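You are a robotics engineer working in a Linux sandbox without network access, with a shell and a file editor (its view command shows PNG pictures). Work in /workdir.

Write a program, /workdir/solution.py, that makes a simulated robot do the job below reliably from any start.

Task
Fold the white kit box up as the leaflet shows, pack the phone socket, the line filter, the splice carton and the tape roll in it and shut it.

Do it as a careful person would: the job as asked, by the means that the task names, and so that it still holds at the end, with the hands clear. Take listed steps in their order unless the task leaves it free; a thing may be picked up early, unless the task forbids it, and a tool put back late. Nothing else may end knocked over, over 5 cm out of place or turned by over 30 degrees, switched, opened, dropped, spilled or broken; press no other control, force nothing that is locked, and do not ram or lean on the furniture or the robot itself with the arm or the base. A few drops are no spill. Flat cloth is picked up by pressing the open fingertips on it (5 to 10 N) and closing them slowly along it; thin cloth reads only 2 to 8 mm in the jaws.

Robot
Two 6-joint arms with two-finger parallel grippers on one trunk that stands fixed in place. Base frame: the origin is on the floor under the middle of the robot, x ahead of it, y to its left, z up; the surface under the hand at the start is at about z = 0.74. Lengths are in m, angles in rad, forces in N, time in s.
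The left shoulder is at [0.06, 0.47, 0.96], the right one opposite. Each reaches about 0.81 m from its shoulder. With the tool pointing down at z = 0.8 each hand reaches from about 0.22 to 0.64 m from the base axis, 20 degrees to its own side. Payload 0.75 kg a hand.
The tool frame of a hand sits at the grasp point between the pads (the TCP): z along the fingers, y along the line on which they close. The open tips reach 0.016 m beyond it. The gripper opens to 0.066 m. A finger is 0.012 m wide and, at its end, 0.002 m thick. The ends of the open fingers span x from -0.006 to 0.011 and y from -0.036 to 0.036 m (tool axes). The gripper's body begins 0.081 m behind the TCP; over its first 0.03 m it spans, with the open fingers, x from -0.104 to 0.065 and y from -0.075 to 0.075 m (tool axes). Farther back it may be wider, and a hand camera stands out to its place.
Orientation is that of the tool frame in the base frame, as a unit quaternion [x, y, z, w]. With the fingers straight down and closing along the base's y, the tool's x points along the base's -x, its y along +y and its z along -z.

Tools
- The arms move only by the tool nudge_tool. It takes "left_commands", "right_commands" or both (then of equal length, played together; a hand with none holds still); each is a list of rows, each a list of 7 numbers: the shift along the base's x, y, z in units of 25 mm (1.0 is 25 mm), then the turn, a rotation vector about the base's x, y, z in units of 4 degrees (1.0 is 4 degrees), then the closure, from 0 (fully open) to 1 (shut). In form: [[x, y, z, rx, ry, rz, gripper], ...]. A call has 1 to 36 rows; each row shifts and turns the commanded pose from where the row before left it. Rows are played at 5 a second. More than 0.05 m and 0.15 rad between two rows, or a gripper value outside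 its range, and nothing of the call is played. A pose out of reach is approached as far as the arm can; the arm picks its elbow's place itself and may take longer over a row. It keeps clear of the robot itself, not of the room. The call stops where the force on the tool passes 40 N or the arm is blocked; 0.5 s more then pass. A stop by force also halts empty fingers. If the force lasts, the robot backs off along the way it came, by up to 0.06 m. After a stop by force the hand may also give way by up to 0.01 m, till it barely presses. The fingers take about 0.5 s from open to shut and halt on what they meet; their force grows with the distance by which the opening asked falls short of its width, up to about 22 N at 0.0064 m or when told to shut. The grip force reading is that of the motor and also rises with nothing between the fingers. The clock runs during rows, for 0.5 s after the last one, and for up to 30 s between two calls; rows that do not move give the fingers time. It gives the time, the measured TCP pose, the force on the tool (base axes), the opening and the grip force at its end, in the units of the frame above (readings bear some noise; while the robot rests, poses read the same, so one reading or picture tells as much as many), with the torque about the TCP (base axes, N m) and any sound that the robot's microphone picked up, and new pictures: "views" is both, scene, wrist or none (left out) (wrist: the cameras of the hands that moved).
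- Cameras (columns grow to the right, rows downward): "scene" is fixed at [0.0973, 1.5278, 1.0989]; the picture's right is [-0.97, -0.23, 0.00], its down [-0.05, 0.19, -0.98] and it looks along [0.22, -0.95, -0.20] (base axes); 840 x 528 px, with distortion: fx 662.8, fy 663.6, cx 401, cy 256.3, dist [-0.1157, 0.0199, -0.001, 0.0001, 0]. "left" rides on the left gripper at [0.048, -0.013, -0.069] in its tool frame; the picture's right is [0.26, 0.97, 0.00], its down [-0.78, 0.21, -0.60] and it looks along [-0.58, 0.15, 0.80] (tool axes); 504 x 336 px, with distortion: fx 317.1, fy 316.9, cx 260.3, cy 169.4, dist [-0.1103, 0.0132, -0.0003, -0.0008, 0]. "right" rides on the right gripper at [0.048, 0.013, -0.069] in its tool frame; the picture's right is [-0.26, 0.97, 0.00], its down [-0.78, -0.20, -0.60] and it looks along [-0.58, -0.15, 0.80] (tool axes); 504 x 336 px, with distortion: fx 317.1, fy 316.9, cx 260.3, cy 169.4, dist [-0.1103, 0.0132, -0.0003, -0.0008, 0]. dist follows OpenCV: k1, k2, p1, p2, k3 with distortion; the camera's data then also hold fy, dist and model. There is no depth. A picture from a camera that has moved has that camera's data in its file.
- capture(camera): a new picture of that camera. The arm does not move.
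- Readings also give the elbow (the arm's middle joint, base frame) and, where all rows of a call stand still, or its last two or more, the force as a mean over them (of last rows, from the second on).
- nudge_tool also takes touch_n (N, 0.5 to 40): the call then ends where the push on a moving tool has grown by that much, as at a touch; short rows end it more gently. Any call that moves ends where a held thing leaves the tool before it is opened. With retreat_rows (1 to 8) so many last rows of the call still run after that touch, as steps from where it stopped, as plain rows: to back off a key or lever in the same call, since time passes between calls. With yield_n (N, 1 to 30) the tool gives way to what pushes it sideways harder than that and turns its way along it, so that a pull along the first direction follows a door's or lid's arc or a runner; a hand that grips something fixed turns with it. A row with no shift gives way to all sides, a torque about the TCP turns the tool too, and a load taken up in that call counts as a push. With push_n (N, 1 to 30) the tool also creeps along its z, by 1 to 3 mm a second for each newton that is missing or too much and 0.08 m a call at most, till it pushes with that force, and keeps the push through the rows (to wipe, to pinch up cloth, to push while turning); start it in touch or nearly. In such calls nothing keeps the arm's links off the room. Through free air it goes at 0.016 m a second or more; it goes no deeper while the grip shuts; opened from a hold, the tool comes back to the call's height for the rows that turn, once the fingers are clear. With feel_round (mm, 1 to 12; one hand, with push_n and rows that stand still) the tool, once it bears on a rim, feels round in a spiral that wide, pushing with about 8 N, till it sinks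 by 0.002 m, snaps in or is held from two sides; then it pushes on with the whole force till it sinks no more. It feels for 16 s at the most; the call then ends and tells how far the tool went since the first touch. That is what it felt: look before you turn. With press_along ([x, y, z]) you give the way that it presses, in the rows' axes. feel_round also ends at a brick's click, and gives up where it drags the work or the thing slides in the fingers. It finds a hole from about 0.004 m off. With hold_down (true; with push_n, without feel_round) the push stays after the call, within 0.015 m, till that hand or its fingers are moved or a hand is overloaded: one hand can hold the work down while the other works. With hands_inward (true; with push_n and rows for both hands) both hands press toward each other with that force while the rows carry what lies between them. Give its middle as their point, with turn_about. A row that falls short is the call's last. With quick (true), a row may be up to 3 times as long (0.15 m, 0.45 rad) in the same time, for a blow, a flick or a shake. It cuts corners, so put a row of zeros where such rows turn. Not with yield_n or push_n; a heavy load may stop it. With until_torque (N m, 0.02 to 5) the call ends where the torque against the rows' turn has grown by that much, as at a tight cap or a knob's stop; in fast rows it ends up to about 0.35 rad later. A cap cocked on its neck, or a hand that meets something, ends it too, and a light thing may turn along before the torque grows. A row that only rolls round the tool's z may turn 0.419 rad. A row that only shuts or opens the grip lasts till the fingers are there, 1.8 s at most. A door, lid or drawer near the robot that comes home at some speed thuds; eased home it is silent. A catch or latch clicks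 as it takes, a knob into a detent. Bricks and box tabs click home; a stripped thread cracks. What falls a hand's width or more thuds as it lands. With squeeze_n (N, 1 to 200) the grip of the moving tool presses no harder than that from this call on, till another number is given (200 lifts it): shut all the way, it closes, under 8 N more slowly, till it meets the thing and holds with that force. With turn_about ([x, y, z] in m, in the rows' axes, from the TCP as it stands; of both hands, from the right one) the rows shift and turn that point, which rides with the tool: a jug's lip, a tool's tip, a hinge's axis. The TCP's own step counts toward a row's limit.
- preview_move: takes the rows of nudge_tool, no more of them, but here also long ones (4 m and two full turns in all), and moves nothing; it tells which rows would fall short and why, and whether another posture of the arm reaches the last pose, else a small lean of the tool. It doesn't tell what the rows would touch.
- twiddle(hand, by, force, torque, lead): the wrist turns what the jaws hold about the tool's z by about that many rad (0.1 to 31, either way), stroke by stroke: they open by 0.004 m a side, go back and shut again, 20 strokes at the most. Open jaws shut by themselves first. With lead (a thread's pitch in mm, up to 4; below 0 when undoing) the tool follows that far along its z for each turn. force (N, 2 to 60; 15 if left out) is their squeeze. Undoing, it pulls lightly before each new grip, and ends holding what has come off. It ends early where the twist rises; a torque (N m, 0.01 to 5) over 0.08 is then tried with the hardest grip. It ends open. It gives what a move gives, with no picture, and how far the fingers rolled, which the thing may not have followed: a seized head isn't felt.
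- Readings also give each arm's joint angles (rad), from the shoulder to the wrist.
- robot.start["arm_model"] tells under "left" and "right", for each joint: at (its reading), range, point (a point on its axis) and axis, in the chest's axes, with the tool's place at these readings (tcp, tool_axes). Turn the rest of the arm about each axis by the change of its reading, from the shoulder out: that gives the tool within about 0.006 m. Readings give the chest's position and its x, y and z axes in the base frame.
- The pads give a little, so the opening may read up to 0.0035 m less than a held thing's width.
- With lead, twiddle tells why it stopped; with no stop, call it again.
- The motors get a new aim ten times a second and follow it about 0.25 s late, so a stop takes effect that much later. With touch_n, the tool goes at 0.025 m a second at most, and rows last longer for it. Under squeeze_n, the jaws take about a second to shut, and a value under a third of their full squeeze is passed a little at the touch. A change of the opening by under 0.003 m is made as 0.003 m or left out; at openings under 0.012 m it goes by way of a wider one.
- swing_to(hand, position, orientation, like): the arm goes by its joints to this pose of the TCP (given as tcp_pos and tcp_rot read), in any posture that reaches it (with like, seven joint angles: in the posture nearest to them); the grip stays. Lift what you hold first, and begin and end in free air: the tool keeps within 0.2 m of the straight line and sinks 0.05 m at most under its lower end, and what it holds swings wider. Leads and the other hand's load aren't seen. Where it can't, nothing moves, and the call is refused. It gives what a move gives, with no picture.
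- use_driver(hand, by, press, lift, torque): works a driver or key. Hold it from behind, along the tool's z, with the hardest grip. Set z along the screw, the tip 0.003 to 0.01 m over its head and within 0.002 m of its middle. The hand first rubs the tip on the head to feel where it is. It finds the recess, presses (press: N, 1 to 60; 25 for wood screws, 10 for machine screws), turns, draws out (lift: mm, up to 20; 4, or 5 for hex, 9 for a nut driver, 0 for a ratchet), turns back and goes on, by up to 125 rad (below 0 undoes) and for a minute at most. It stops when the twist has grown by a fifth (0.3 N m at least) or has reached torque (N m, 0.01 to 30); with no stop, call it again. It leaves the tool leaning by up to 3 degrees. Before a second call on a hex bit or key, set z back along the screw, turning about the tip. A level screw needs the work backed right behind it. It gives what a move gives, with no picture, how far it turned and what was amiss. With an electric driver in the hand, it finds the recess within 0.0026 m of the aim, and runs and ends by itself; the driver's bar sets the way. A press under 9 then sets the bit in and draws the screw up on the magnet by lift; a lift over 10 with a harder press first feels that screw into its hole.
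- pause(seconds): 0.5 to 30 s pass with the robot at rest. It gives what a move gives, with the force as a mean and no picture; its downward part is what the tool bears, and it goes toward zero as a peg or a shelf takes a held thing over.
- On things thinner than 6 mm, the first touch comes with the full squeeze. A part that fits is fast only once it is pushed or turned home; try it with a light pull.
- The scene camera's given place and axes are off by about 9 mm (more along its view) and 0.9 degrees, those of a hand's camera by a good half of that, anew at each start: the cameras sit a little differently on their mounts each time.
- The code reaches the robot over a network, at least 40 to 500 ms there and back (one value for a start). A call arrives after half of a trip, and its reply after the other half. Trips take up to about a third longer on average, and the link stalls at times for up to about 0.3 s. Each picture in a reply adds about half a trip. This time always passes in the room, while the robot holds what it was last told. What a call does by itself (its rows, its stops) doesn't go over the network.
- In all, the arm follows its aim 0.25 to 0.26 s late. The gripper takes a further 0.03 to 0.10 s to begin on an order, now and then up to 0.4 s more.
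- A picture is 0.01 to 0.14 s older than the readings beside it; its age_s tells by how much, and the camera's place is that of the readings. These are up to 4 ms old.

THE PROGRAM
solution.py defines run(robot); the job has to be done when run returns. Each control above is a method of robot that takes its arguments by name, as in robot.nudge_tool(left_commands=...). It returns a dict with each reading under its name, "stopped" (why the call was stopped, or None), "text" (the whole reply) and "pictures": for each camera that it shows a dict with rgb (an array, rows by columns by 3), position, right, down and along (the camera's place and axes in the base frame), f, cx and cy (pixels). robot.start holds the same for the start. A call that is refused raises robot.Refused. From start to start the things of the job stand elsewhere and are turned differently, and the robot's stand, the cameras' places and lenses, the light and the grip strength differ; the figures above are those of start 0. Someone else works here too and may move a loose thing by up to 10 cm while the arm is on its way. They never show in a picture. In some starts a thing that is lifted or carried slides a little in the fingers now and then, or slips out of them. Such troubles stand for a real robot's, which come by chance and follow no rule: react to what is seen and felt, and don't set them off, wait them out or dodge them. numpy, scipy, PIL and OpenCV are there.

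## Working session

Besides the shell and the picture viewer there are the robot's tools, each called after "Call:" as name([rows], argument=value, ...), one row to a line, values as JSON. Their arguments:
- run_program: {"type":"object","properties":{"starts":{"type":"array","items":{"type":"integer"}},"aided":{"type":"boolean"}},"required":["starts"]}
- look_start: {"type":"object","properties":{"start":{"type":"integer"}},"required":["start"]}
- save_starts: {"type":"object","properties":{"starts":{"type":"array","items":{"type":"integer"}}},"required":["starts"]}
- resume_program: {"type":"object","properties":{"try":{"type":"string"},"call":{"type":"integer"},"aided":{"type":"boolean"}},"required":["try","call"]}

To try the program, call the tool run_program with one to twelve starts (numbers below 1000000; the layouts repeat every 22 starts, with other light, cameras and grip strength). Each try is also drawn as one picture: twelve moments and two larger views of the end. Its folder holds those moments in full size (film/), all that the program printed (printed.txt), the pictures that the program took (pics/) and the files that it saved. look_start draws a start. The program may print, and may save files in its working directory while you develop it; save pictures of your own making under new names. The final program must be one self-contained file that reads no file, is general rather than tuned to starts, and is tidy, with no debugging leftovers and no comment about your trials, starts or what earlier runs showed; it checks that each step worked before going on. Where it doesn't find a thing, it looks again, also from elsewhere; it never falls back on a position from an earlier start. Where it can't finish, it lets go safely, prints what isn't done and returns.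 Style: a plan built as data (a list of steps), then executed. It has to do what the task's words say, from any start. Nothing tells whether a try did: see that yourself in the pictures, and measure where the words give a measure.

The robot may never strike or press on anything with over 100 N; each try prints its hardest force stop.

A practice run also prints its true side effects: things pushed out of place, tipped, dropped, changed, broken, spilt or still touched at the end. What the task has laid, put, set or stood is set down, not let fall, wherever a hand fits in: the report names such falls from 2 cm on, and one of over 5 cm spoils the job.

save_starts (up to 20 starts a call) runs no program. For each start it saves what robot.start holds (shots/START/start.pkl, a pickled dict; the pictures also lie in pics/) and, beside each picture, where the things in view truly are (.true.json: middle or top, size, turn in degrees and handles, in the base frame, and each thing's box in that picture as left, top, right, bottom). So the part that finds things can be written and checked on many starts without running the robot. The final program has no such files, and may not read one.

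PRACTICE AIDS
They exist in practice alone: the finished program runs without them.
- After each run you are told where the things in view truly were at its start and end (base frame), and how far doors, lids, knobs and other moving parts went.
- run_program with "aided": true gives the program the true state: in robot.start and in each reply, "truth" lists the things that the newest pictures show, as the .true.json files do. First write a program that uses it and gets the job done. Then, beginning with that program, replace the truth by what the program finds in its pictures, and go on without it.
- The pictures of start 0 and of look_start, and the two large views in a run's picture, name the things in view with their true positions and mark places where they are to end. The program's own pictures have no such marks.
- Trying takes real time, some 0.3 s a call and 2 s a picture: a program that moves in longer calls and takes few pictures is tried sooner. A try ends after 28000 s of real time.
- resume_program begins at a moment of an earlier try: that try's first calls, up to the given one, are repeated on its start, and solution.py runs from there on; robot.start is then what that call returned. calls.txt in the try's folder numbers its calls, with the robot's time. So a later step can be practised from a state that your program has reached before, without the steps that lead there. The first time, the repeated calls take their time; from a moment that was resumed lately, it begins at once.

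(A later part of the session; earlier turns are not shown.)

```bash
cd /workdir; cat src/e_fold.py src/g_plan.py
```

```text
# ---------------------------------------------------------------- folding

def in_reach(job):
    """Whether the box lies where both hands reach it; if not, it is slid back there."""
    return bring_to(job, FOLDING_PLACE, ROUGHLY)


def holding_floor(job, x=0):
    return holding(job, job.left, [x, 65, .5], 35, 16)


def holding_front_wall(job):
    return holding(job, job.right, [0, -90.5, 52], 45, 17, 56)


def fold_ear(job, arm, side, end):
    """One finger sweeps the ear round. A back ear is then pressed against its side wall, so that it stays in."""
    rig, frame, ear = job.rig, job.box.frame, f"{side} {end} ear"
    s, e, height = -SIDE[side], (1 if end == "back" else -1), 30
    slant = height / np.tan(np.radians(job.box.angles[f"{side} side"]))

    def at(R, inward, beyond, width, up=0):
        tips = [s * (91 + slant - inward + width / 2), e * (92.1 + beyond), height + up]
        return Via(frame @ placed(tips, R), width)
    splay = 30 * np.tan(np.radians(max(0, -job.box.angles[ear])))
    sweep = [(-24 - splay, 26, 8), (8, 32, 40), (26, 22, 52), (36, 2, 52), (36, -16, 52), (30, -28, 46)]
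    ways = [(22, 8), (32, 8), (40, 8), (42, 12), (48, 16)]
    hand = lambda lean, roll: leaning(arm.side * EX, roll * s * arm.side, -lean)
    lean, roll = arm.easiest(ways, lambda way: [at(hand(*way), *point).pose for point in sweep])
    R, gap = hand(lean, roll), 7 + .35 * roll
    rig.travel(arm, at(R, *sweep[0], 60).pose, 8, squeeze_n=FULL_SQUEEZE)
    job.touch(ear, between=(-40, 104))
    rig.move(arm, at(R, *sweep[0]), Via())
    rig.move(arm, *[at(R, *point) for point in sweep[1:]], step=9)
    if end == "back":
        rig.move(arm, at(R, slant + gap - 2, -28, gap)._replace(rows=6), Via(rows=2), at(R, *sweep[-1])._replace(rows=4))
    rig.move(arm, at(R, 36, -10, 52), at(R, 36, 22, 52), at(R, 36, 22, 52, 60), step=14)
    job.assume({ear: 90, f"{side} side": 91} if end == "back" else {ear: 70})


def front_ear_in(job, side):
    """The left hand holds the floor so near the side wall that one finger keeps the wall from tipping inward."""
    if job.angle(f"{side} front ear") > 55:
        return True
    if not in_reach(job):
        return False
    wall_top = 91 + 52 * cosd(min(job.angle(f"{side} side") + 1, 86))
    with holding_floor(job, (46 - wall_top) * SIDE[side]) as arm:
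        fold_ear(job, arm, side, "front")


def back_ears_in(job):
    sides = [side for side in ("right", "left") if job.angle(f"{side} back ear") < 80]
    if not sides:
        return True
    if not in_reach(job):
        return False
    with holding_front_wall(job) as arm:
        for side in sides:
            fold_ear(job, arm, side, "back")


def across_front(job, arm, x, path):
    """Waypoints in front of the box from (roll, opening, y, z of the outer fingertip), with the hand turned as suits the arm."""
    def vias(way):
        result = []
        for roll, width, y, z in path:
            R = leaning(EY, roll, way[0] * np.interp(roll, [10, 42], [1, 0]))
            tips = np.array([x, y, z]) + R[:, 1] * width / 2
            result.append(Via(job.box.frame @ placed(tips, flipped(R) if way[1] else R), width))
        return result
    ways = [(pitch, flip) for pitch in (0, -12, -20, -28) for flip in (False, True)]
    return vias(arm.easiest(ways, lambda way: [via.pose for via in vias(way)]))


def scoop(job, arm, path):
    """Slide a finger under the inner wall's raised edge, then follow this path there and back."""
    rig = job.rig
    above, before, *stroke = across_front(job, arm, 0, [(36, 34, -213, 70), (36, 34, -213, 4.4), (36, 34, -213, 2.4),
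                                                        (36, 34, -192, 2.4), (36, 34, -183, 11), *path, (36, 60, -215, 50)])
    rig.travel(arm, above.pose, above.width, squeeze_n=FULL_SQUEEZE)
    job.touch("front wall", "wall top", between=(-4, 86))
    rig.move(arm, before, Via())
    rig.settle(arm)
    rig.move(arm, *stroke[:3], step=6)
    rig.move(arm, *stroke[3:-3], Via(), step=9)
    rig.move(arm, *stroke[-3:])


def front_wall_up(job):
    if job.angle("front wall") > 14:
        return True
    if crease(job, "inner wall", 5, 0) and in_reach(job):
        with holding_floor(job) as arm:
            scoop(job, arm, [(36, 50, -165, 24), (36, 62, -145, 48), (36, 66, -123, 62), (36, 66, -145, 50), (36, 66, -185, 46)])
            job.assume({"front wall": 26})


def inner_wall_creased(job):
    """With the front wall pinned down, the inner wall is bent over. Pushed near its foot, it bends at the first of its two creases."""
    if job.angle("wall top") > 45:
        return True
    if not in_reach(job):
        return False
    with holding(job, job.left, [0, -113, .5], 50, 18, 8) as arm:
        scoop(job, arm, [(44, 44, -170, 8), (46, 46, -158, 10), (46, 46, -152, 17), (46, 44, -145, 24), (47, 40, -136, 28),
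                         (48, 36, -127, 26), (44, 50, -160, 34), (40, 60, -200, 42)])
        job.assume({"front wall": 9, "wall top": 60})


def roll_inner_wall(job, arm):
    """The outer finger raises the front wall and backs it; the inner one rocks the inner wall over the ears and down.

    The ears stand proud till the sides are upright, so in every other rock the inner finger bears on the wall's top.
    """
    move = partial(job.rig.move, arm, step=7, spin=.07)
    stages = dict(
        above=[(45, 66, -205, 45)],
        under=[(45, 66, -175, 12), (45, 66, -158, 3.5), (45, 66, -138, 3.5), (45, 66, -132, 12),
               (46, 66, -128, 27), (52, 66, -119, 36), (58, 66, -106, 39)],
        upright=[(60, 66, -92, 41)],
        narrow=[(60, 46, -92, 41)],
        level=[(40, 45, -93, 41), (26, 41, -94, 40), (12, 35, -95.5, 40)],
        bear=[(58, 30, -94, 41), (54, 19, -95, 40), (48, 17, -95, 39), (30, 24, -95.5, 39), (12, 35, -95.5, 40)],
        ease=[(30, 42, -96, 40), (58, 48, -96, 40), (58, 66, -97, 40), (58, 66, -105, 39)],
        down=[(10, 33, -96, 33), (8, 26, -96, 24), (4, 23, -96, 13), (0, 22, -97, 7)])
    vias = iter(across_front(job, arm, -10, sum(stages.values(), [])))
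    stages = {name: [next(vias) for _ in path] for name, path in stages.items()}
    stages["bear"] = [via._replace(force=-EZ * force, rows=5) for via, force in zip(stages["bear"], (0, 0, 11, 3, 0))]
    stages["bear"].insert(3, Via(rows=2))
    job.rig.travel(arm, stages["above"][0].pose, OPEN, squeeze_n=FULL_SQUEEZE)
    job.assume({"front wall": 50, "wall top": 75})
    for name in ("left side", "right side", "left front ear", "right front ear"):
        job.touch(name, between=(68, 92))
        job.assume({name: 80})
    for rock in range(6):
        for name in ("ease" if rock else "under", "upright", "narrow", "bear" if rock % 2 else "level"):
            move(*stages[name], Via())
        if rock and arm.miss()[2] < 7.5:
            break
    move(*stages["down"][:2], Via())
    if arm.miss()[2] > 22:
        raise Trouble("the inner wall sits on the ears")
    move(*stages["down"][2:], Via())


def click_tabs(job, arm, low):
    """Pinch the double wall shut at its foot, ease the grip so that the tabs drop into their slots, and press them home from above."""
    rig, inward = job.rig, job.box.frame[:3, 1]
    for squeeze in (6, 9, 12):
        rig.move(arm, Via(low, 0, rows=5), Via(rows=3), squeeze_n=FULL_SQUEEZE)
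        wall = carry(arm.true_pose(), TIP) - carry(low, TIP)
        rig.move(arm, Via(width=5.4, rows=2), Via(force=-EZ * 10, rows=2), Via(rows=4))
        rig.move(arm, Via(width=11, force=EZ * 0, rows=4), Via(rows=1))
        rig.move(arm, Via(width=0, rows=3), Via(rows=4), Via(force=-EZ * 12, rows=2), Via(rows=3), squeeze_n=squeeze)
        shut = arm.opening < 7.2
        rig.move(arm, Via(width=12, rows=4), Via(force=EZ * 0, rows=1))
        if shut:
            break
    above = pose(inward * (wall @ inward) + EZ * 62) @ low
    rig.move(arm, Via(width=24, rows=2), above, squeeze_n=FULL_SQUEEZE)
    for offset in (3.2, 4.7, 1.7):
        if rig.clicks < 2:
            T = pose(inward * offset - EZ * 15) @ above
            rig.move(arm, Via(width=2, rows=3), pose(EZ * 7) @ T, Via())
            rig.settle(arm, .8)
            rig.move(arm, Via(T, rows=1), Via(force=-EZ * 21, rows=5), Via(rows=3), may_stop=True)
            rig.move(arm, Via(force=EZ * 0, rows=2), above)


def inner_wall_rolled(job):
    if job.rig.clicks >= 2:
        job.unsure = {}
        job.assume({**ROLLED, "left side": 89.5, "right side": 89.5})
        return True
    if in_reach(job):
        with holding_floor(job) as arm:
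            job.touch("front wall", "wall top", between=(-4, 180))
            if job.box.angles["front wall"] < 80:
                roll_inner_wall(job, arm)
            else:
                above, astride = across_front(job, arm, -10, [(0, 34, -109, 80), (0, 34, -107, 7)])
                job.rig.travel(arm, above.pose, above.width, squeeze_n=FULL_SQUEEZE)
                job.rig.move(arm, astride, Via())
            click_tabs(job, arm, placed(carry(job.box.frame, [-10, -92.5, 7]), arm.true_pose(arm.aim)[:3, :3]))


def lid_rise(box):
    """The angle at which the lid's far end stands over the back wall's foot."""
    return box.angles["back wall"] + .78 * box.angles["lid"]


def touch_lid(job):
    job.touch("back wall", between=(-2, 70))
    job.touch("lid", between=(-20, 30))


def back_wall_up(job):
    """Pinch a wing and take the lid up till the back wall stands. Let go, the wall stays a little raised."""
    if job.angle("back wall") > 12 and lid_rise(job.box) > 8:
        return True
    if not in_reach(job):
        return False
    rig, box = job.rig, job.box
    with holding_front_wall(job) as arm:
        def at(wall, lid, up=0):
            T = box.but(angles={"back wall": wall, "lid": lid}).placements()["lid"]
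            lean = np.interp(wall + lid, [0, 14, 92], [28, 20, -48])
            return placed(carry(T, [-87.5, 212, 26 + up]), box.frame[:3, :3] @ pitched(arm, lean))
        resting = box.angles["back wall"], box.angles["lid"]
        rig.travel(arm, at(*resting, 70), 40, squeeze_n=FULL_SQUEEZE)
        touch_lid(job)
        rig.move(arm, at(*resting), Via(), Via(width=12, rows=3))
        rig.move(arm, Via(width=0, rows=3), Via(rows=5), squeeze_n=4)
        rising = [at(wall, np.interp(wall, [0, 20, 90], [0, 6, 10])) for wall in range(14, 85, 10)]
        rig.move(arm, *rising, Via(), step=14)
        rig.move(arm, *rising[:0:-1], at(24, 0), Via(), step=14)
        rig.move(arm, Via(width=40, rows=3), at(24, 0, 65), squeeze_n=FULL_SQUEEZE)
        job.assume({"back wall": 19})


def lid_still_up(job):
    touch_lid(job)
    return back_wall_up(job)


def on_outside(box, panel, along, lid, flap=0):
    """A point on the lid's or the flap's outer face (box axes) when the back wall stands, and the face's inward normal."""
    T = inv(box.frame) @ box.but(angles={"back wall": 90, "lid": lid, "lid flap": flap}).placements()[panel]
    return carry(T, [0, PANELS[panel].hinge + along, -CARD]), T[:3, 2]


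def lid_shut(job):
    """The left hand raises the lid, lowers it with one finger and backs the box with the other. The right tucks the flap in."""
    if job.angle("back wall", "lid") > 150 and job.box.points()[:, 2].max() < CARD_TOP + 59:
        return True
    if not (back_wall_up(job) and in_reach(job)):
        return False
    rig, box, arm, helper = job.rig, job.box, job.left, job.right
    rest, R = min(lid_rise(box), 70), pitched(helper, 45)
    arc = lambda radius, angle: ([0, 94.6 + radius * cosd(angle), max(radius * sind(angle), 6)], 48, 4)
    on_lid = lambda along, lid, roll, width: (on_outside(box, "lid", along, lid)[0], roll, width)
    backing = lambda dy, dz=0: box.frame @ corner([0, -96.1 + dy, 38 + dz], R, -1)

    def hooked(lid):
        point = on_outside(box, "lid", 62, lid)[0]
        return point, np.degrees(np.arctan2(point[2] - 43, 96.2 - point[1])), np.hypot(point[2] - 43, 96.2 - point[1]) - 1

    def behind(way, point, roll, width):
        hand = leaning(-EY, roll, way[0])
        tips = np.array(point) - hand[:, 1] * (width / 2 + 1) + EZ * abs(sind(way[0])) * TIP_WIDTH / 2
        return Via(box.frame @ placed(tips, flipped(hand) if way[1] else hand), min(width, OPEN))

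    def on_flap(along, lid, flap):
        point, normal = on_outside(box, "lid flap", along, lid, flap)
        return box.frame @ corner(point, R, np.clip(10 * R[:, 0] @ normal, -1, 1))
    raising = [arc(300, rest + 12), arc(275, rest - 8), arc(215, rest - 7),
               *[arc(np.interp(a, [20, 84], [208, 188]), a) for a in np.linspace(rest, 85, 8)],
               ([0, 104, 88], 48, 10), ([0, 96, 60], 48, 20)]
    lowering = [on_lid(8, 4, 48, 24), on_lid(24, 17, 48, 40), on_lid(28, 32, 46, 54), on_lid(34, 46, 44, 64),
                on_lid(48, 54, 42, 66), hooked(61), hooked(70)]
    ways = [(pitch, flip) for pitch in (0, 12, -12, 20, -20) for flip in (False, True)]
    way = arm.easiest(ways, lambda way: [behind(way, *point).pose for point in raising + lowering + [hooked(92)]])
    rig.travel(arm, behind(way, *raising[0]).pose, 4, squeeze_n=FULL_SQUEEZE)
    rig.travel(helper, backing(-25, 60), 56, squeeze_n=FULL_SQUEEZE)
    job.touch("back wall", "lid")
    rig.move(helper, backing(-15), backing(0), Via())
    rig.move(arm, *[behind(way, *point) for point in raising[1:-2]])
    rig.move(arm, *[behind(way, *point) for point in raising[-2:]], step=14)
    rig.move(arm, *[behind(way, *point) for point in lowering], Via(), step=7)
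    if norm(arm.miss()) > 15:
        raise Trouble("a wing sits on its side wall")
    rig.settle(arm)
    inward = box.frame[:3, 1] * 2
    rig.move(helper, backing(-38, 10), backing(-40, 70), on_flap(31, 70, 42), on_flap(31, 70, 55))
    pushing = [Via(on_flap(30, 70, angle), force=inward, rows=2) for angle in (70, 85, 100, 115)]
    rig.play({helper: helper.path(pushing + [Via(rows=2)]), arm: arm.path([Via(force=-inward, rows=4)])})
    rig.play({arm: arm.path([behind(way, *hooked(81))._replace(rows=6), Via(rows=2)]),
              helper: helper.path([Via(on_flap(24, 78, 110), rows=6)])})
    T = helper.true_pose(helper.aim)
    rig.play({helper: helper.path([Via(pose([0, -15, 6]) @ T, force=EZ * 0, rows=2), pose([0, -80, 60]) @ T]),
              arm: arm.path([Via(force=EZ * 0, rows=2)])})
    rig.move(arm, behind(way, *hooked(91))._replace(rows=5), Via(force=-EZ * 4, rows=2), Via(rows=3))
    T = arm.true_pose(arm.aim)
    rig.move(arm, Via(pose([0, 6, 5]) @ T, force=EZ * 0, rows=2), pose([0, 12, 120]) @ T)
    job.assume({"back wall": 89, "lid": 92, "lid flap": 88})


# ---------------------------------------------------------------- the plan

# A step's function checks whether its goal is reached and returns True if so; else it makes one attempt.
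Step = namedtuple("Step", "goal work arguments attempts", defaults=((), 5))

PLAN = [
    Step("blank found and left hand calibrated", calibrate, ("left", 13), 3),
    Step("way clear for the blank", make_room, (), 10),
    Step("left side up", crease, ("left side", 62, 146, None), 14),
    Step("blank in the middle", bring_to, (CREASING_PLACE,)),
    Step("right hand calibrated", calibrate, ("right", 8), 3),
    Step("things found", all_found, (), 2),
    Step("room to fold", make_room, (), 10),
    Step("right side up", crease, ("right side", 75, 152), 16),
    Step("left side upright", crease, ("left side", 75, 152), 8),
    Step("left wing up", crease, ("left lid wing", 90.5, 178), 16),
    Step("right wing up", crease, ("right lid wing", 90.5, 175), 16),
    Step("flap up", crease, ("lid flap", 63, 129), 16),
    Step("inner wall's edge raised", crease, ("inner wall", 6.5, 0), 12),
    Step("box in both hands' reach", bring_to, (FOLDING_PLACE,)),
    Step("right front ear in", front_ear_in, ("right",)),
    Step("left front ear in", front_ear_in, ("left",)),
    Step("front wall up", front_wall_up, (), 12),
    Step("inner wall creased", inner_wall_creased),
    Step("inner wall rolled and its tabs home", inner_wall_rolled, (), 8),
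    Step("back ears in", back_ears_in),
    Step("back wall and lid up", back_wall_up),
    *[Step(f"{name} packed", pack, (name,), 12) for name in SIZES],
    Step("all four seen in the box", all_packed, (), 8),
    Step("lid still up", lid_still_up),
    Step("lid shut", lid_shut, (), 7),
]


def reach(job, step):
    """Work at a step till its own check finds it done. Returns whether it did."""
    job.troubles = 0
    for job.attempt in range(step.attempts):
        try:
            if step.work(job, *step.arguments):
                return True
        except Trouble as trouble:
            print(f"{step.goal}: {trouble}")
            job.troubles += 1
            job.withdraw()
    return False


def run(robot):
    job = Job(robot)
    steps = list(PLAN)
    while steps and reach(job, steps[0]):
        steps.pop(0)
    job.withdraw()
    print("Not done: " + "; ".join(step.goal for step in steps) if steps else "The box is folded, packed and shut.")
```

```bash
cd /workdir; cat src/f_pack.py; cat an61.py
```

```text
# ---------------------------------------------------------------- moving the things

# Where each thing goes in the box, and where the right hand puts things down for the left (box axes).
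SLOTS = {"phone socket": (26, -48), "line filter": (-45, -31), "splice carton": (42, 27), "tape roll": (-36, 31)}
HANDOVER = (-45, -160)

# A way to move a thing: the tool's pose where it takes it, the thing as it lies in the jaws, their span, and its goal.
Transfer = namedtuple("Transfer", "pose item span goal")


def within_reach(arm, T):
    """Whether the arm gets there and a little higher."""
    return clear_of_body(T) and arm.room([T, pose(EZ * 45) @ T]) > .045


def grasps(arm, item, heights, tilt):
    """The ways in which the hand can take a thing, the plainest first: the tool's pose, the thing in the jaws, their span."""
    quarters = {0: 0, 90: 0 if item.length == item.width else 150} if item.length < OPEN - 4 else {0: 0}
    leeway = 10 if item.width > 50 else 24
    turns = [(q + skew, cost + 2 * abs(skew), item.length if q else item.width) for q, cost in quarters.items()
             for skew in ([0] if cost else np.linspace(-leeway, leeway, 7))]
    turns = [(a, 0, item.width) for a in range(0, 180, 15)] if item.round else turns
    rolls = (0, 8, -8, 16, -16) if tilt > 30 and item.height > 24 else (0, 8, -8)
    ways = product(turns, rolls, [pitch for pitch in (0, -12, 12, -24, 24, -34, -45) if abs(pitch) <= tilt], (0, 180))
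    for (angle, _, span), roll, pitch, flip in sorted(ways, key=lambda way: way[0][1] + 4 * abs(way[1]) + abs(way[2])):
        held = Item(item.name, item.x, item.y, item.yaw + (angle if item.round else (angle + 45) % 90 - 45))
        R = leaning(turn(EZ, item.yaw + angle + flip) @ EY, roll, pitch)
        T = placed([item.x, item.y, BENCH + 5.5 + OPEN / 2 * abs(sind(roll)) + TIP_WIDTH / 2 * abs(sind(pitch))], R)
        if within_reach(arm, T) and headroom(heights, carry(T, hand_points(min(span + 22, OPEN)))) > 2:
            yield T, held, span


def carrying(move, heights):
    """The tool's poses along the way of a transfer, each as low as what lies beneath allows."""
    A, B = move.item, move.goal
    hold, spin = inv(A.frame) @ move.pose, (B.yaw - A.yaw + 180) % 360 - 180
    shares = np.linspace(0, 1, 2 + int(max(np.hypot(B.x - A.x, B.y - A.y) / 18, abs(spin) / 6)))
    items = [Item(A.name, A.x + (B.x - A.x) * t, A.y + (B.y - A.y) * t, A.yaw + spin * t) for t in shares]
    wide, hand = cv2.dilate(heights, square(13)), hand_points(move.span)
    lifts = [14 - min(headroom(wide, item.points() - EZ * item.height), headroom(wide, carry(item.frame @ hold, hand))) for item in items]
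    return [pose(EZ * max(lifts[max(k - 1, 0):k + 2])) @ item.frame @ hold for k, item in enumerate(items)]


def plan_transfer(job, arm, item, places, tilt):
    """The plainest way to take a thing to one of these places (x, y, turns), the earlier the better; or None.

    After repeated trouble the plainest grasps come last.
    """
    heights, best = job.heights(without=item.name), (np.inf, None)
    ways, passed = list(islice(grasps(arm, item, heights, tilt), 24)), 2 * max(job.troubles - 1, 0)
    for rank, (T, held, span) in enumerate(ways[passed:] + ways[:passed]):
        hold, hand = inv(held.frame) @ T, hand_points(span + 8)
        for order, (x, y, turns) in enumerate(places):
            if 3 * rank + order >= best[0]:
                break
            for yaw in sorted(turns, key=lambda yaw: -cosd(yaw - held.yaw)):
                move = Transfer(T, held, span, Item(item.name, x, y, yaw))
                U = move.goal.frame @ hold
                if (within_reach(arm, U) and headroom(heights, carry(U, hand)) > 1 and heights[cells(move.goal.points())].max() < 4
                        and arm.room([T, *carrying(move, heights), U]) > .045):
                    best = (3 * rank + order, move)
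                    break
    return best[1]


def places_in_box(job, arm, item):
    """Free places on the box's floor round the thing's own slot; the more attempts have failed, the more."""
    offsets = sorted(product(range(-120, 121, 3), repeat=2), key=norm)
    slots = [slot for slot in np.add(SLOTS[item.name], offsets) if (np.abs(slot) + [item.length / 2, item.width / 2] < INSIDE).all()]
    room = cv2.dilate(job.heights(without=item.name), square(3))
    spots = (Item(item.name, *carry(job.box.frame, [*slot, 0])[:2], job.box.yaw) for slot in slots)
    turns = job.box.yaw + np.arange(0, 360, 15 if item.round else 90 if item.length == item.width else 180)
    free = ((spot.x, spot.y, turns) for spot in spots if room[cells(spot.points())].max() < 4)
    return list(islice(free, 21 * 3 ** (job.attempt // 3)))


def grid_distance(point):
    return norm(GRID[..., :2] - point[:2], axis=2)


def places_on_bench(allowed, near, job, arm, item):
    """Bare places with room for a hand around them, the nearest first.

    The floor looks much like the bench, so none lies close to the robot or beyond the last thing that was seen on the bench.
    """
    free = (distance_from(~job.bare) > 42) & (distance_from(job.heights(without=item.name) > 0) > 60) & allowed
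    free &= (GRID[..., 0] > 335) & (GRID[..., 1] > job.bench_end - 5) & (grid_distance(arm.shoulder) < 660)
    near = item.frame[:2, 3] if near is None else near
    spots = sorted(GRID[::4, ::4][free[::4, ::4]], key=lambda spot: norm(spot[:2] - near) + 4 * max(spot[0] - 470, 0))
    return [(x, y, np.arange(0, 360, 30)) for x, y, _ in spots[:40] + spots[40::8]]


def overlook(job, arm, T):
    """A picture of the thing from just over its grasp or, if the arm cannot lean to get there, from further off."""
    heights, axis = cv2.dilate(job.heights(), square(13)), unit(np.cross(EZ, arm.shoulder - T[:3, 3]))
    for lean in (0, 8, -8, 16, -16, 24):
        U = placed(carry(T, TIP), turn(axis, lean) @ T[:3, :3]) @ pose([20, 0, -90])
        U = pose(EZ * max(0, 30 - headroom(heights, carry(U, hand_points(OPEN))))) @ U
        if arm.room([U]) > .04:
            return job.picture_from(arm, U)
    return job.view(arm, carry(T, TIP), 10, 270, lambda U: 3 * U[2, 2])


def neighbours(job, item):
    """The other things on the bench that lie near this one, the nearest first."""
    distances = {name: np.hypot(other.x - item.x, other.y - item.y) for name, other in job.items.items()}
    return sorted((name for name in distances if 0 < distances[name] < 130 and not job.packed(name)), key=distances.get)


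def transfer(job, arm, name, places_for, tilt=45):
    """Look at a thing from just over it, pick it up and set it down elsewhere. Returns False if the hand has no way to."""
    rig, item = job.rig, job.items[name]
    move = plan_transfer(job, arm, item, places_for(job, arm, item), tilt)
    if not move:
        return False
    picture = overlook(job, arm, move.pose)
    for other in neighbours(job, item):
        job.note_item(picture, other)
    if not job.note_item(picture, name):
        job.lose(name, item.frame[:3, 3])
        raise Trouble(f"the {name} is not where it was")
    item = job.items[name]
    move = plan_transfer(job, arm, item, places_for(job, arm, item), tilt)
    if not move:
        return False
    rig.travel(arm, pose(EZ * 45) @ move.pose, min(move.span + 22, OPEN))
    rig.move(arm, pose(EZ * 28) @ move.pose, Via())
    rig.settle(arm, 1.5)
    job.lose(name, item.frame[:3, 3])
    rig.move(arm, move.pose, Via(), step=10)
    if arm.miss()[2] > 7:
        raise Trouble(f"a finger has landed on the {name}")
    rig.move(arm, Via(width=0, rows=4), Via(rows=2))
    if not holds(arm, move):
        raise Trouble(f"the {name} is not held as planned")
    deliver(job, arm, move)
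    return True


def holds(arm, move):
    return abs(arm.opening - move.span) < 6


def deliver(job, arm, move):
    """Carry the held thing to its goal and set it down. If it meets something there, take it back to where it lay."""
    rig, name, way = job.rig, move.item.name, carrying(move, job.heights())
    down = pose(EZ * job.heights()[cells(move.goal.points())].max()) @ move.goal.frame @ inv(move.item.frame) @ move.pose
    arm.bias = np.zeros(6)
    for item, path, end in ((move.goal, way, down), (move.item, way[::-1], move.pose)):
        if not rig.move(arm, *path, Via(), step=18, may_stop=True) or not holds(arm, move):
            job.lose(name, carry(arm.true_pose(), TIP))
            set_down(job, arm, move)
            raise Trouble(f"the {name} has slipped")
        job.lose(name, item.frame[:3, 3])
        rig.settle(arm, 2)
        landed = rig.move(arm, end, Via(), step=10, may_stop=True) and holds(arm, move)
        if not landed or arm.miss()[2] < 7.5:
            break
        job.doubt(item)
    if landed:
        job.items[name] = item
    rig.move(arm, Via(width=min(move.span + 8, OPEN), rows=3), Via(rows=1), path[-1], step=14)


def set_down(job, arm, move):
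    """Lower what may still be in the jaws onto what lies beneath, and let it go."""
    T = arm.true_pose()
    if arm.opening > 10:
        foot = carry(T @ inv(move.pose), move.item.points() - EZ * move.item.height)
        job.rig.move(arm, Via(pose(-EZ * max(0, headroom(job.heights(), foot) - 2)) @ T, 0), step=10, may_stop=True)
        job.rig.move(arm, Via(width=min(arm.opening + 10, OPEN), rows=3))


def work_area(job):
    """The distance from where the blank and the fingers that fold it are going to be."""
    flat = [Box(box.x, box.y, box.yaw) for box in (CREASING_PLACE, FOLDING_PLACE)]
    way = [Box(job.box.x, job.box.y, job.box.yaw).toward(CREASING_PLACE, share) for share in (.4, .6, .8)]
    lanes = np.array([np.r_[point, 0] + PANELS[name].outward * (length + d) + np.cross(PANELS[name].outward, EZ) * side
                      for name, (point, length) in CREASES.items() for d in range(0, 45, 3) for side in range(-18, 19, 3)])
    return distance_from(heights_of(np.concatenate([box.points() for box in flat + way] + [carry(box.frame, lanes) for box in flat])) > 0)


def look_round(job):
    """Look at what is still unknown of the work area, till no part of it could hide a thing."""
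    for _ in range(6):
        depth = distance_from(broad(job.bare | (job.heights() > 0), 13) | job.searched | (work_area(job) > 45))
        if depth.max() > 15 and len(job.items) < len(SIZES):
            point = GRID[np.unravel_index(depth.argmax(), depth.shape)]
            job.searched |= grid_distance(point) < 25
            with suppress(Trouble):
                job.survey(*point[:2])


def make_room(job):
    """Put aside the things that lie where the box is to be folded, as far as the calibrated hands can."""
    job.look()
    look_round(job)
    for name in list(job.lost):
        job.find(name)
    distance = work_area(job)
    in_the_way = [name for name, item in job.items.items() if distance[cells(item.points())].min() < 8]
    aside = partial(places_on_bench, distance > 55, None)
    for further in (LOOKOUTS[-1:], LOOKOUTS[-3:-1]) if in_the_way else ():
        for point in further:
            if not job.searched[cells(point)]:
                job.survey(*point)
        if any(transfer(job, arm, name, aside) for name in in_the_way for arm in job.calibrated()[::-1]):
            return False
    return True


def all_found(job):
    """Look for all things anew, as the blank may have taken some along."""
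    for name, item in list(job.items.items()):
        job.lose(name, item.frame[:3, 3])
    return all(job.find(name) for name in SIZES)


def pack(job, name):
    """The left hand packs. What it cannot take as it lies is first put where it can, or is freed of its neighbours."""
    job.look()
    for other in list(job.lost):
        job.find(other)
    item = job.find(name)
    if job.packed(name):
        return True
    if not transfer(job, job.left, name, places_in_box, 24):
        handy = (grid_distance(job.left.shoulder) < 625) & (grid_distance(item.frame[:, 3]) > 25)
        handover = partial(places_on_bench, handy, carry(job.box.frame, [*HANDOVER, 0])[:2])
        for other, arm in product([name] + neighbours(job, item), (job.right, job.left)):
            if other in job.items and transfer(job, arm, other, handover):
                return False
        job.lose(name, item.frame[:3, 3])


def all_packed(job):
    """Look into the box. What is not seen there is looked for and packed."""
    unseen = list(SIZES)
    for dx, dy in ((0, 0), (30, -30), (-30, 30)):
        if unseen:
            picture = job.survey(job.box.x + dx, job.box.y + dy)
            unseen = [name for name in unseen if not (job.note_item(picture, name, FAINTLY) and job.packed(name))]
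    for name in unseen:
        job.lose(name, job.items[name].frame[:3, 3] if name in job.items else job.box.frame[:3, 3])
        pack(job, name)
    return not unseen
import re,glob,sys,numpy as np
from collections import defaultdict
N={'left side':'LS','right side':'RS','left wing':'LW','right wing':'RW','flap up':'FL',"inner wall's":'IW'}
rows=[]; runs=defaultdict(list)
for d in sorted(sum([glob.glob(f'runs/{r}_start*') for r in sys.argv[1:]],[])):
    steps=[(int(m[2]),m[1]) for m in re.finditer(r'# \d+ (.*?) c(\d+)',open(d+'/out.txt').read())]
    T=[l for l in open(d+'/trace.txt') if '|' in l]
    for i,l in enumerate(T[:-4]):
        w=l.split()
        if w[2].startswith('lift:') and T[i-1].split()[2].startswith('seat'):
            c=int(w[0][1:]); name=[n for k,n in steps if k<=c][-1]; p=[v for k,v in N.items() if k in name]
            if not p or p[0]=='IW': continue
            p=p[0]; ang=lambda l:int((re.search(' '+p+r'(-?\d+)',l.split('|')[1]) or [0,0])[1])
            if ang(T[i-1])>3: continue
            m=re.search(r'l\[(.*?)\]e\[(.*?)\] w([\d.]+)/(\d+) g(\d+) F(\d+)',l); m0=re.search(r'w([\d.]+)/',T[i-1]); m1=re.search(r'l\[(.*?)\]e\[(.*?)\] w([\d.]+)/(\d+) g(\d+)',T[i+1])
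            j=next(k for k in range(i,len(T)) if T[k].split()[2].startswith('release')); rest=max(ang(T[k]) for k in range(j,min(j+3,len(T))))
            halts=int(m1[1].split(',')[2])<15
            rows.append((p,halts,int(m[5]),float(m[3]),float(m0[1])-float(m[3]),int(m[6]),ang(T[i-1]),rest)); runs[d[5:],p].append(rest)
def show(name,key):
    G=defaultdict(list)
    for r in rows: G[key(r)].append(r[-1])
    print(name,' '.join(f'{k}:n{len(v)} {np.mean(np.array(v)>3):.2f}/{np.mean(np.array(v)>18):.2f}' for k,v in sorted(G.items())))
show('panel',lambda r:r[0]); show('halts',lambda r:r[1]); show('g',lambda r:r[2]); show('w',lambda r:round(r[3])); show('closed',lambda r:round(r[4])); show('F',lambda r:r[5]//3*3)
print('tries',np.bincount([len(v) for v in runs.values()]))
print([(k,len(v)) for k,v in runs.items() if len(v)>3])
```

```bash
cd /workdir; cat src/b_vision.py | head -330
```

```text
# ---------------------------------------------------------------- the box

# Box axes: origin in the middle of the floor's inner face, x to the right side, y to the lid.
CARD, CARD_TOP = 1.6, 741.6
Panel = namedtuple("Panel", "parent hinge outward outline")


def both_halves(half):
    half = np.array(half, float)
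    return np.r_[half, half[::-1] * [-1, 1]]


def box_panels():
    panels = {
        "floor": Panel(None, None, None, both_halves([(91, -94.5), (91, 94.6)])),
        "front wall": Panel("floor", -94.5, -EY, both_halves([(91, -146.6), (91, -94.5)])),
        "wall top": Panel("front wall", -146.6, -EY, both_halves([(88.5, -151.4), (91, -146.6)])),
        "inner wall": Panel("wall top", -151.4, -EY, both_halves(
            [(32.7, -202.1), (35, -204.1), (66.5, -204.1), (68.2, -202.1), (85.5, -202.1), (88.5, -151.4)])),
        "back wall": Panel("floor", 94.6, EY, both_halves([(91, 94.6), (91, 146.7)])),
        "lid": Panel("back wall", 146.7, EY, both_halves([(87.5, 146.7), (87.5, 328.7)])),
        "lid flap": Panel("lid", 328.7, EY, both_halves([(83.5, 328.7), (71.7, 373.4)])),
    }
    for side, s in (("right", 1), ("left", -1)):
        mirrored = lambda points: (np.array(points, float) * [s, 1])[::s]
        panels[f"{side} side"] = Panel("floor", 91 * s, EX * s, mirrored([(91, -92.1), (142.9, -92.1), (142.9, 92.1), (91, 92.1)]))
        panels[f"{side} front ear"] = Panel(f"{side} side", -92.1, -EY, mirrored(
            [(92.8, -92.1), (92.8, -152.5), (131.2, -152.5), (141.4, -132.6), (141.4, -92.1)]))
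        panels[f"{side} back ear"] = Panel(f"{side} side", 92.1, EY, mirrored(
            [(92.8, 92.1), (141.5, 92.1), (141.5, 128.4), (131.5, 148.4), (92.8, 148.4)]))
        panels[f"{side} lid wing"] = Panel("lid", 87.5 * s, EX * s, mirrored(
            [(87.5, 150.6), (100.3, 154.4), (113.2, 166.8), (123.2, 182.2), (132.6, 200.5), (132.6, 306.2), (87.5, 324.2)]))
    return panels


PANELS = box_panels()
ROLLED = {"front wall": 90, "wall top": 87.5, "inner wall": 92, "left front ear": 90, "right front ear": 90}


def rim_samples(outline, spacing=4):
    """Points along a panel's edges, with the direction that leads off the panel."""
    points, outward = [], []
    for a, b in zip(outline, np.roll(outline, -1, 0)):
        length = norm(b - a)
        if length > 7:
            along, n = (b - a) / length, max(1, int((length - 4) / spacing))
            points += [[*(a + along * (2 + (k + .5) * (length - 4) / n)), 0] for k in range(n)]
            outward += [[along[1], -along[0], 0]] * n
    return np.reshape(points, (-1, 3)), np.reshape(outward, (-1, 3))


def is_cut(name, points):
    """Which of a panel's rim points lie on a cut edge rather than on a crease."""
    creases = [panel for other, panel in PANELS.items() if panel.parent and name in (other, panel.parent)]
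    return np.all([np.abs(points @ np.abs(panel.outward) - panel.hinge) > .1 for panel in creases], 0)


def family(name):
    """A panel and all that hang on it."""
    return [name] + [member for child, panel in PANELS.items() if panel.parent == name for member in family(child)]


def half_planes(outline):
    hull = cv2.convexHull(np.float32(outline))[:, 0].astype(float)
    normals = np.array([unit([dy, -dx]) for dx, dy in np.roll(hull, -1, 0) - hull])
    return normals.T, (normals * hull).sum(1)


def face_samples(outline, spacing=3):
    """Points all over a convex outline."""
    (normals, limits), low, high = half_planes(outline), outline.min(0), outline.max(0)
    xs, ys = (np.linspace(a, b, int((b - a) / spacing) + 2) for a, b in zip(low, high))
    points = np.array([(x, y, 0) for x in xs for y in ys])
    return points[(points[:, :2] @ normals - limits < .5).all(1)]


FACES = {name: face_samples(panel.outline) for name, panel in PANELS.items()}
RIMS = {name: rim_samples(panel.outline) for name, panel in PANELS.items()}
RIM_POINTS, RIM_OUTWARD = map(np.concatenate, zip(*RIMS.values()))
RIM_OWNER = np.concatenate([[k] * len(points) for k, (points, _) in enumerate(RIMS.values())]).astype(int)
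RIM_PANEL = np.array(list(PANELS))[RIM_OWNER]
RIM_CUT = np.concatenate([is_cut(name, points) for name, (points, _) in RIMS.items()])
HULLS = {name: half_planes(panel.outline) for name, panel in PANELS.items()}


class Box:
    """Where the box lies and how far each panel is folded."""

    def __init__(self, x, y, yaw, angles=None):
        self.x, self.y, self.yaw = x, y, yaw
        self.angles = dict(angles or dict.fromkeys(PANELS, 0.))

    def but(self, dx=0, dy=0, dyaw=0, angles=()):
        return Box(self.x + dx, self.y + dy, self.yaw + dyaw, {**self.angles, **dict(angles)})

    @property
    def frame(self):
        return pose([self.x, self.y, CARD_TOP], about_z(np.radians(self.yaw)))

    def placements(self):
        """For each panel, the pose that takes points of the flat blank to the base frame."""
        placed = {"floor": self.frame}
        for name, panel in list(PANELS.items())[1:]:
            placed[name] = placed[panel.parent]
            if self.angles[name]:
                pivot = np.abs(panel.outward) * panel.hinge - EZ * CARD / 2
                R = turn(np.cross(panel.outward, EZ), self.angles[name])
                placed[name] = placed[name] @ pose(pivot - R @ pivot, R)
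        return placed

    def points(self):
        return np.concatenate([carry(T, FACES[name]) for name, T in self.placements().items()])

    def toward(self, other, share):
        """The box this share of the way to another place, turning about the middle of the blank."""
        start, end = (carry(box.frame, EY * 85) for box in (self, other))
        yaw = self.yaw + (other.yaw - self.yaw) * share
        return Box(*(start + (end - start) * share - turn(EZ, yaw) @ EY * 85)[:2], yaw, self.angles)

    def rim(self, depths=0):
        """The panels' edges, at these depths under their inner faces: points, directions along them and off the panels."""
        T = np.array(list(self.placements().values()))[RIM_OWNER]
        turned = lambda vectors: (T[:, :3, :3] @ vectors[..., None])[..., 0]
        return (turned(RIM_POINTS - np.multiply.outer(depths, EZ)) + T[:, :3, 3],
                turned(np.cross(EZ, RIM_OUTWARD)), turned(RIM_OUTWARD))

    def faces(self, eye):
        """For each panel, whether the eye sees its outer face, and whether the face seen is bright."""
        T = np.array(list(self.placements().values()))
        outer = ((eye - T[:, :3, 3]) * T[:, :3, 2]).sum(1) < 0
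        return outer, ~outer | (T[:, 2, 2] < -.4)

    def seen_through(self, eye, points):
        """The panel met first on each line of sight through these points (-1 for none), and at what share of their distance."""
        first, nearest = np.full(points.shape[:-1], -1), np.full(points.shape[:-1], np.inf)
        for k, ((normals, limits), T) in enumerate(zip(HULLS.values(), self.placements().values())):
            e, p = (eye - T[:3, 3]) @ T[:3, :3], (points - T[:3, 3]) @ T[:3, :3]
            drop = e[2] - p[..., 2]
            reach = (e[2] + CARD * (e[2] < 0)) / np.where(np.abs(drop) < 1e-6, 1e-6, drop)
            hit = e[:2] + (p[..., :2] - e[:2]) * reach[..., None]
            met = (reach > 0) & (reach < nearest) & (hit @ normals - limits < .2).all(-1)
            first[met], nearest[met] = k, reach[met]
        return first, nearest


# ---------------------------------------------------------------- pictures

def square(size):
    return np.ones((size, size), np.uint8)


def broad(mask, size):
    """The parts of a mask that are at least this many cells wide."""
    return cv2.morphologyEx(np.uint8(mask), cv2.MORPH_OPEN, square(size)) > 0


class Picture:
    """A hand camera's picture, the pose from which it was taken, and how card-like each pixel is."""

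    def __init__(self, shot, arm):
        self.rgb, self.q = np.asarray(shot["rgb"]), arm.q.copy()
        self.focal, self.centre = np.array([shot["f"], shot.get("fy", shot["f"])]), np.array([shot["cx"], shot["cy"]])
        self.dist = np.array(shot.get("dist", np.zeros(5)), float)
        axes = Rotation.from_matrix(np.array([shot["right"], shot["down"], shot["along"]]).T).as_matrix()
        self.pose = pose(np.array(shot["position"]) * 1000, axes)
        self.mount = inv(arm.reported) @ self.pose
        self.smooth = cv2.GaussianBlur(self.rgb.astype(np.float32), (0, 0), .7)
        red, _, blue = cv2.split(cv2.GaussianBlur(self.smooth, (0, 0), .8) + 1)
        self.level = np.percentile(red, 85)
        self.black = np.maximum(red, blue) < .36 * self.level
        self.dark = cv2.dilate(cv2.erode(np.uint8(self.black), square(5)), square(13))
        self.tint, self.blue = blue / red, np.ascontiguousarray(self.smooth[..., 2])
        lines = cv2.dilate(cv2.morphologyEx(self.blue, cv2.MORPH_BLACKHAT, square(7)), square(3))
        self.thin_lines = np.clip(lines / (.14 * self.level), 0, 1)

    def judge(self, card_tint, bench_tint):
        self.card = np.clip((self.tint - bench_tint) / (card_tint - bench_tint) * 2 - .5, 0, 1).astype(np.float32)
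        self.card[self.smooth.max(2) < 60] = 0
        self.paleness, self.bench_tint = np.float32(self.blue - bench_tint * self.smooth[..., 0]), bench_tint

    def project(self, points, T=None):
        T = self.pose if T is None else T
        c = (points - T[:3, 3]) @ T[:3, :3]
        xy = c[..., :2] / np.maximum(c[..., 2:], 1)
        x, y, k = xy[..., 0], xy[..., 1], self.dist
        r2 = np.minimum(x * x + y * y, 2.5)
        radial = 1 + k[0] * r2 + k[1] * r2 * r2
        bent = np.stack([x * radial + 2 * k[2] * x * y + k[3] * (r2 + 2 * x * x),
                         y * radial + k[2] * (r2 + 2 * y * y) + 2 * k[3] * x * y], -1)
        return bent * self.focal + self.centre

    def shows(self, pixels, border=4):
        size = np.array(self.rgb.shape[1::-1])
        return ((pixels > border) & (pixels < size - 1 - border)).all(-1)


def sample(image, pixels):
    if not pixels.size:
        return np.zeros(pixels.shape[:-1])
    flat = np.float32(np.clip(pixels, -1e4, 1e4)).reshape(len(pixels), -1, 2)
    return cv2.remap(image, flat, None, cv2.INTER_LINEAR, borderMode=cv2.BORDER_REPLICATE).reshape(pixels.shape[:-1])


def peaks(values, steps, least):
    """For each row of values, where among these half-pixel steps its peak lies; NaN if it has none this high."""
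    i, each = np.clip(values.argmax(1), 1, len(steps) - 2), np.arange(len(values))
    a, b, c = values[each, i - 1], values[each, i], values[each, i + 1]
    return np.where((b > least) & (b >= a) & (b >= c), steps[i] + .5 * np.clip(.5 * (a - c) / (a - 2 * b + c - 1e-6), -1, 1), np.nan)


def find_edges(image, pixels, normals, reach, contrast):
    """The strongest fall in brightness along each normal: where it is, and whether there is one."""
    steps = np.arange(-reach - 1.5, reach + 1.6, .5)
    values = sample(image, pixels[:, None] + normals[:, None] * steps[:, None])
    offsets = peaks(values[:, :-4] - values[:, 4:], steps[2:-2], contrast)
    return pixels + normals * np.nan_to_num(offsets)[:, None], ~np.isnan(offsets)


def image_normals(picture, points, along, outward, T=None):
    pixels = picture.project(points, T)
    d = picture.project(points + along, T) - pixels
    normals = d[:, ::-1] * [1, -1] / (norm(d, axis=1, keepdims=True) + 1e-9)
    return pixels, normals * np.sign(((picture.project(points + outward, T) - pixels) * normals).sum(1))[:, None]


Edges = namedtuple("Edges", "index depths points pixels normals outline")


def box_edges(picture, box, T=None, cuts=False):
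    """The rim points where bright card ends against the bench, and with cuts also those where it ends at a cut edge or gap.

    The outer faces of standing panels take on the bench's colour and do not count as bright.
    """
    eye = (picture.pose if T is None else T)[:3, 3]
    outer, bright = box.faces(eye)
    depths = CARD * (outer & bright)[RIM_OWNER]
    points, along, outward = box.rim(depths)
    sight = (points - eye) / norm(points - eye, axis=1, keepdims=True)
    aside = np.cross(along, sight)
    width = norm(aside, axis=1) + 1e-9
    aside *= (np.sign((aside * outward).sum(1)) * np.where(bright[RIM_OWNER], 1, -1) / width)[:, None]
    panels, shares = box.seen_through(eye, points + np.array([-2.5, 0, 1, 3.2])[:, None, None] * aside)
    outline = (panels[2:] < 0).all(0) & (RIM_CUT | (depths > 0))
    cut = RIM_CUT & ((outward * sight).sum(1) < -.6) & ((shares[1] > .996) | (panels[1] == RIM_OWNER))
    cut |= (RIM_PANEL == "lid") & (depths > 0) & (panels[0] == RIM_OWNER)
    keep = (panels[0] >= 0) & bright[panels[0]] & (width > .45) & (outline | cut & cuts)
    pixels, normals = image_normals(picture, points[keep], along[keep], aside[keep], T)
    return Edges(np.flatnonzero(keep), depths, points[keep], pixels, normals, outline[keep])


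def in_sight(picture, pixels):
    return picture.shows(pixels) & (sample(picture.hidden, pixels) == 0)


def card_follows(before, after, middle):
    """Whether the card round this point of the bench has moved with the camera between two pictures."""
    points = middle + np.stack([*np.mgrid[-110:111:1.5, -110:111:1.5], np.zeros((148, 148))], -1)
    then, now = before.project(points), after.project(points)
    if_left, if_carried, seen = (sample(picture.card, pixels) > .5 for picture, pixels in ((before, then), (before, now), (after, now)))
    telling = (if_left != if_carried) & in_sight(before, then) & in_sight(before, now) & in_sight(after, now)
    return (seen == if_carried)[telling].sum() > .55 * telling.sum() + 20


def search_box(pictures, box, shift, spin, stride, leave_out=()):
    """Slide and turn the box's outline over the pictures; the best place and its score."""
    grid, angles = np.arange(-shift, shift + 1e-6, stride), np.linspace(-spin, spin, 2 * int(spin * 2.2 / stride) + 1)
    shifts = np.array([(x, y, 0) for x in grid for y in grid])
    middle, scores = carry(box.frame, EY * 80), np.zeros((len(angles), len(shifts)))
    for picture in pictures:
        edges = box_edges(picture, box)
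        chosen = np.flatnonzero(~np.isin(RIM_PANEL[edges.index], leave_out))[::3]
        pixel_stride = stride * picture.focal[0] / (picture.pose[2, 3] - CARD_TOP) * .8
        blurred = cv2.GaussianBlur(picture.card, (0, 0), pixel_stride / 2)
        for score, angle in zip(scores, angles if len(chosen) else ()):
            across = edges.normals[chosen] @ turn(EZ, -angle)[:2, :2].T * pixel_stride
            pixels = picture.project((edges.points[chosen] - middle) @ turn(EZ, angle).T + middle + shifts[:, None])
            score += ((sample(blurred, pixels - across) - sample(blurred, pixels + across)) * in_sight(picture, pixels)).sum(1)
    a, k = np.unravel_index(scores.argmax(), scores.shape)
    origin = turn(EZ, angles[a]) @ (box.frame[:3, 3] - middle) + middle + shifts[k]
    return Box(*origin[:2], box.yaw + angles[a], box.angles), scores.max()


def search_angles(pictures, box, ranges, step, reach=3.5):
    """The box with these panels at the angles that explain the pictures best, and their lead over quite other angles."""
    def evidence(picture, candidate):
        e = box_edges(picture, candidate, cuts=True)
        fall = sample(picture.card, e.pixels - reach * e.normals) - sample(picture.card, e.pixels + reach * e.normals)
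        return (np.where(e.outline, fall, sample(picture.thin_lines, e.pixels + e.normals)) - .4) @ in_sight(picture, e.pixels)
    grid = np.array(list(product(*[np.arange(low, high + 1, step) for low, high in ranges.values()])))
    boxes = [box.but(angles=zip(ranges, angles)) for angles in grid]
    scores = np.array([sum(evidence(picture, candidate) for picture in pictures) for candidate in boxes])
    scores -= .01 * np.abs(grid - [box.angles[name] for name in ranges]).sum(1)
    best = scores.argmax()
    return boxes[best], scores[best] - scores[np.abs(grid - grid[best]).max(1) > 20].max(initial=-np.inf)


def best_angles(pictures, box, loose):
    """Search the loose panels' angles one by one, but a wall's together with that of the panel on it."""
    chains, leads = [("front wall", "wall top"), ("back wall", "lid")], [np.inf]
    for group in chains + [(name,) for name in PANELS if name not in sum(chains, ())]:
        ranges = {name: loose[name] for name in group if name in loose}
        if len(ranges) == 2:
            box, lead = search_angles(pictures, box, ranges, 6, 7)
            box = search_angles(pictures, box, {name: box.angles[name] + np.array([-9, 9]) for name in ranges}, 2)[0]
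        elif ranges:
            box, lead = search_angles(pictures, box, ranges, 3)
        leads += [lead] if ranges else []
    return box, min(leads)


def match_box(picture, edges, reach):
    """How far along its normal the picture has each edge point, NaN if nowhere. An outline must part card from bench."""
    steps = np.arange(-reach - 4, reach + 4.1, .5)
    pixels = edges.pixels[:, None] + edges.normals[:, None] * steps[:, None]
    along = edges.normals[:, None, ::-1] * [2, -2]
    blue, pale, card = (sum(sample(image, pixels + k * along) for k in (-1, 0, 1)) / 3
                        for image in (picture.blue, picture.paleness, picture.card))
    at = lambda values, offset: values[:, 7 + offset:len(steps) - 7 + offset]
    outline = (at(pale, -2) - at(pale, 2)) * 2 * np.clip(2 * (at(card, -4) - at(card, 7)), 0, 1)
    return peaks(np.where(edges.outline[:, None], outline, at(blue, -2) - at(blue, 2)), at(steps[None], 0)[0], .07 * picture.level)


class Freedom:
    """What a fit may vary about a box: its place, the angles of the loose panels, and a little those of the standing ones."""

    def __init__(self, box, loose):
        locked = ROLLED if box.angles["inner wall"] else ()
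        self.box, self.names = box, [name for name in PANELS if name in loose or box.angles[name] and name not in locked]
```

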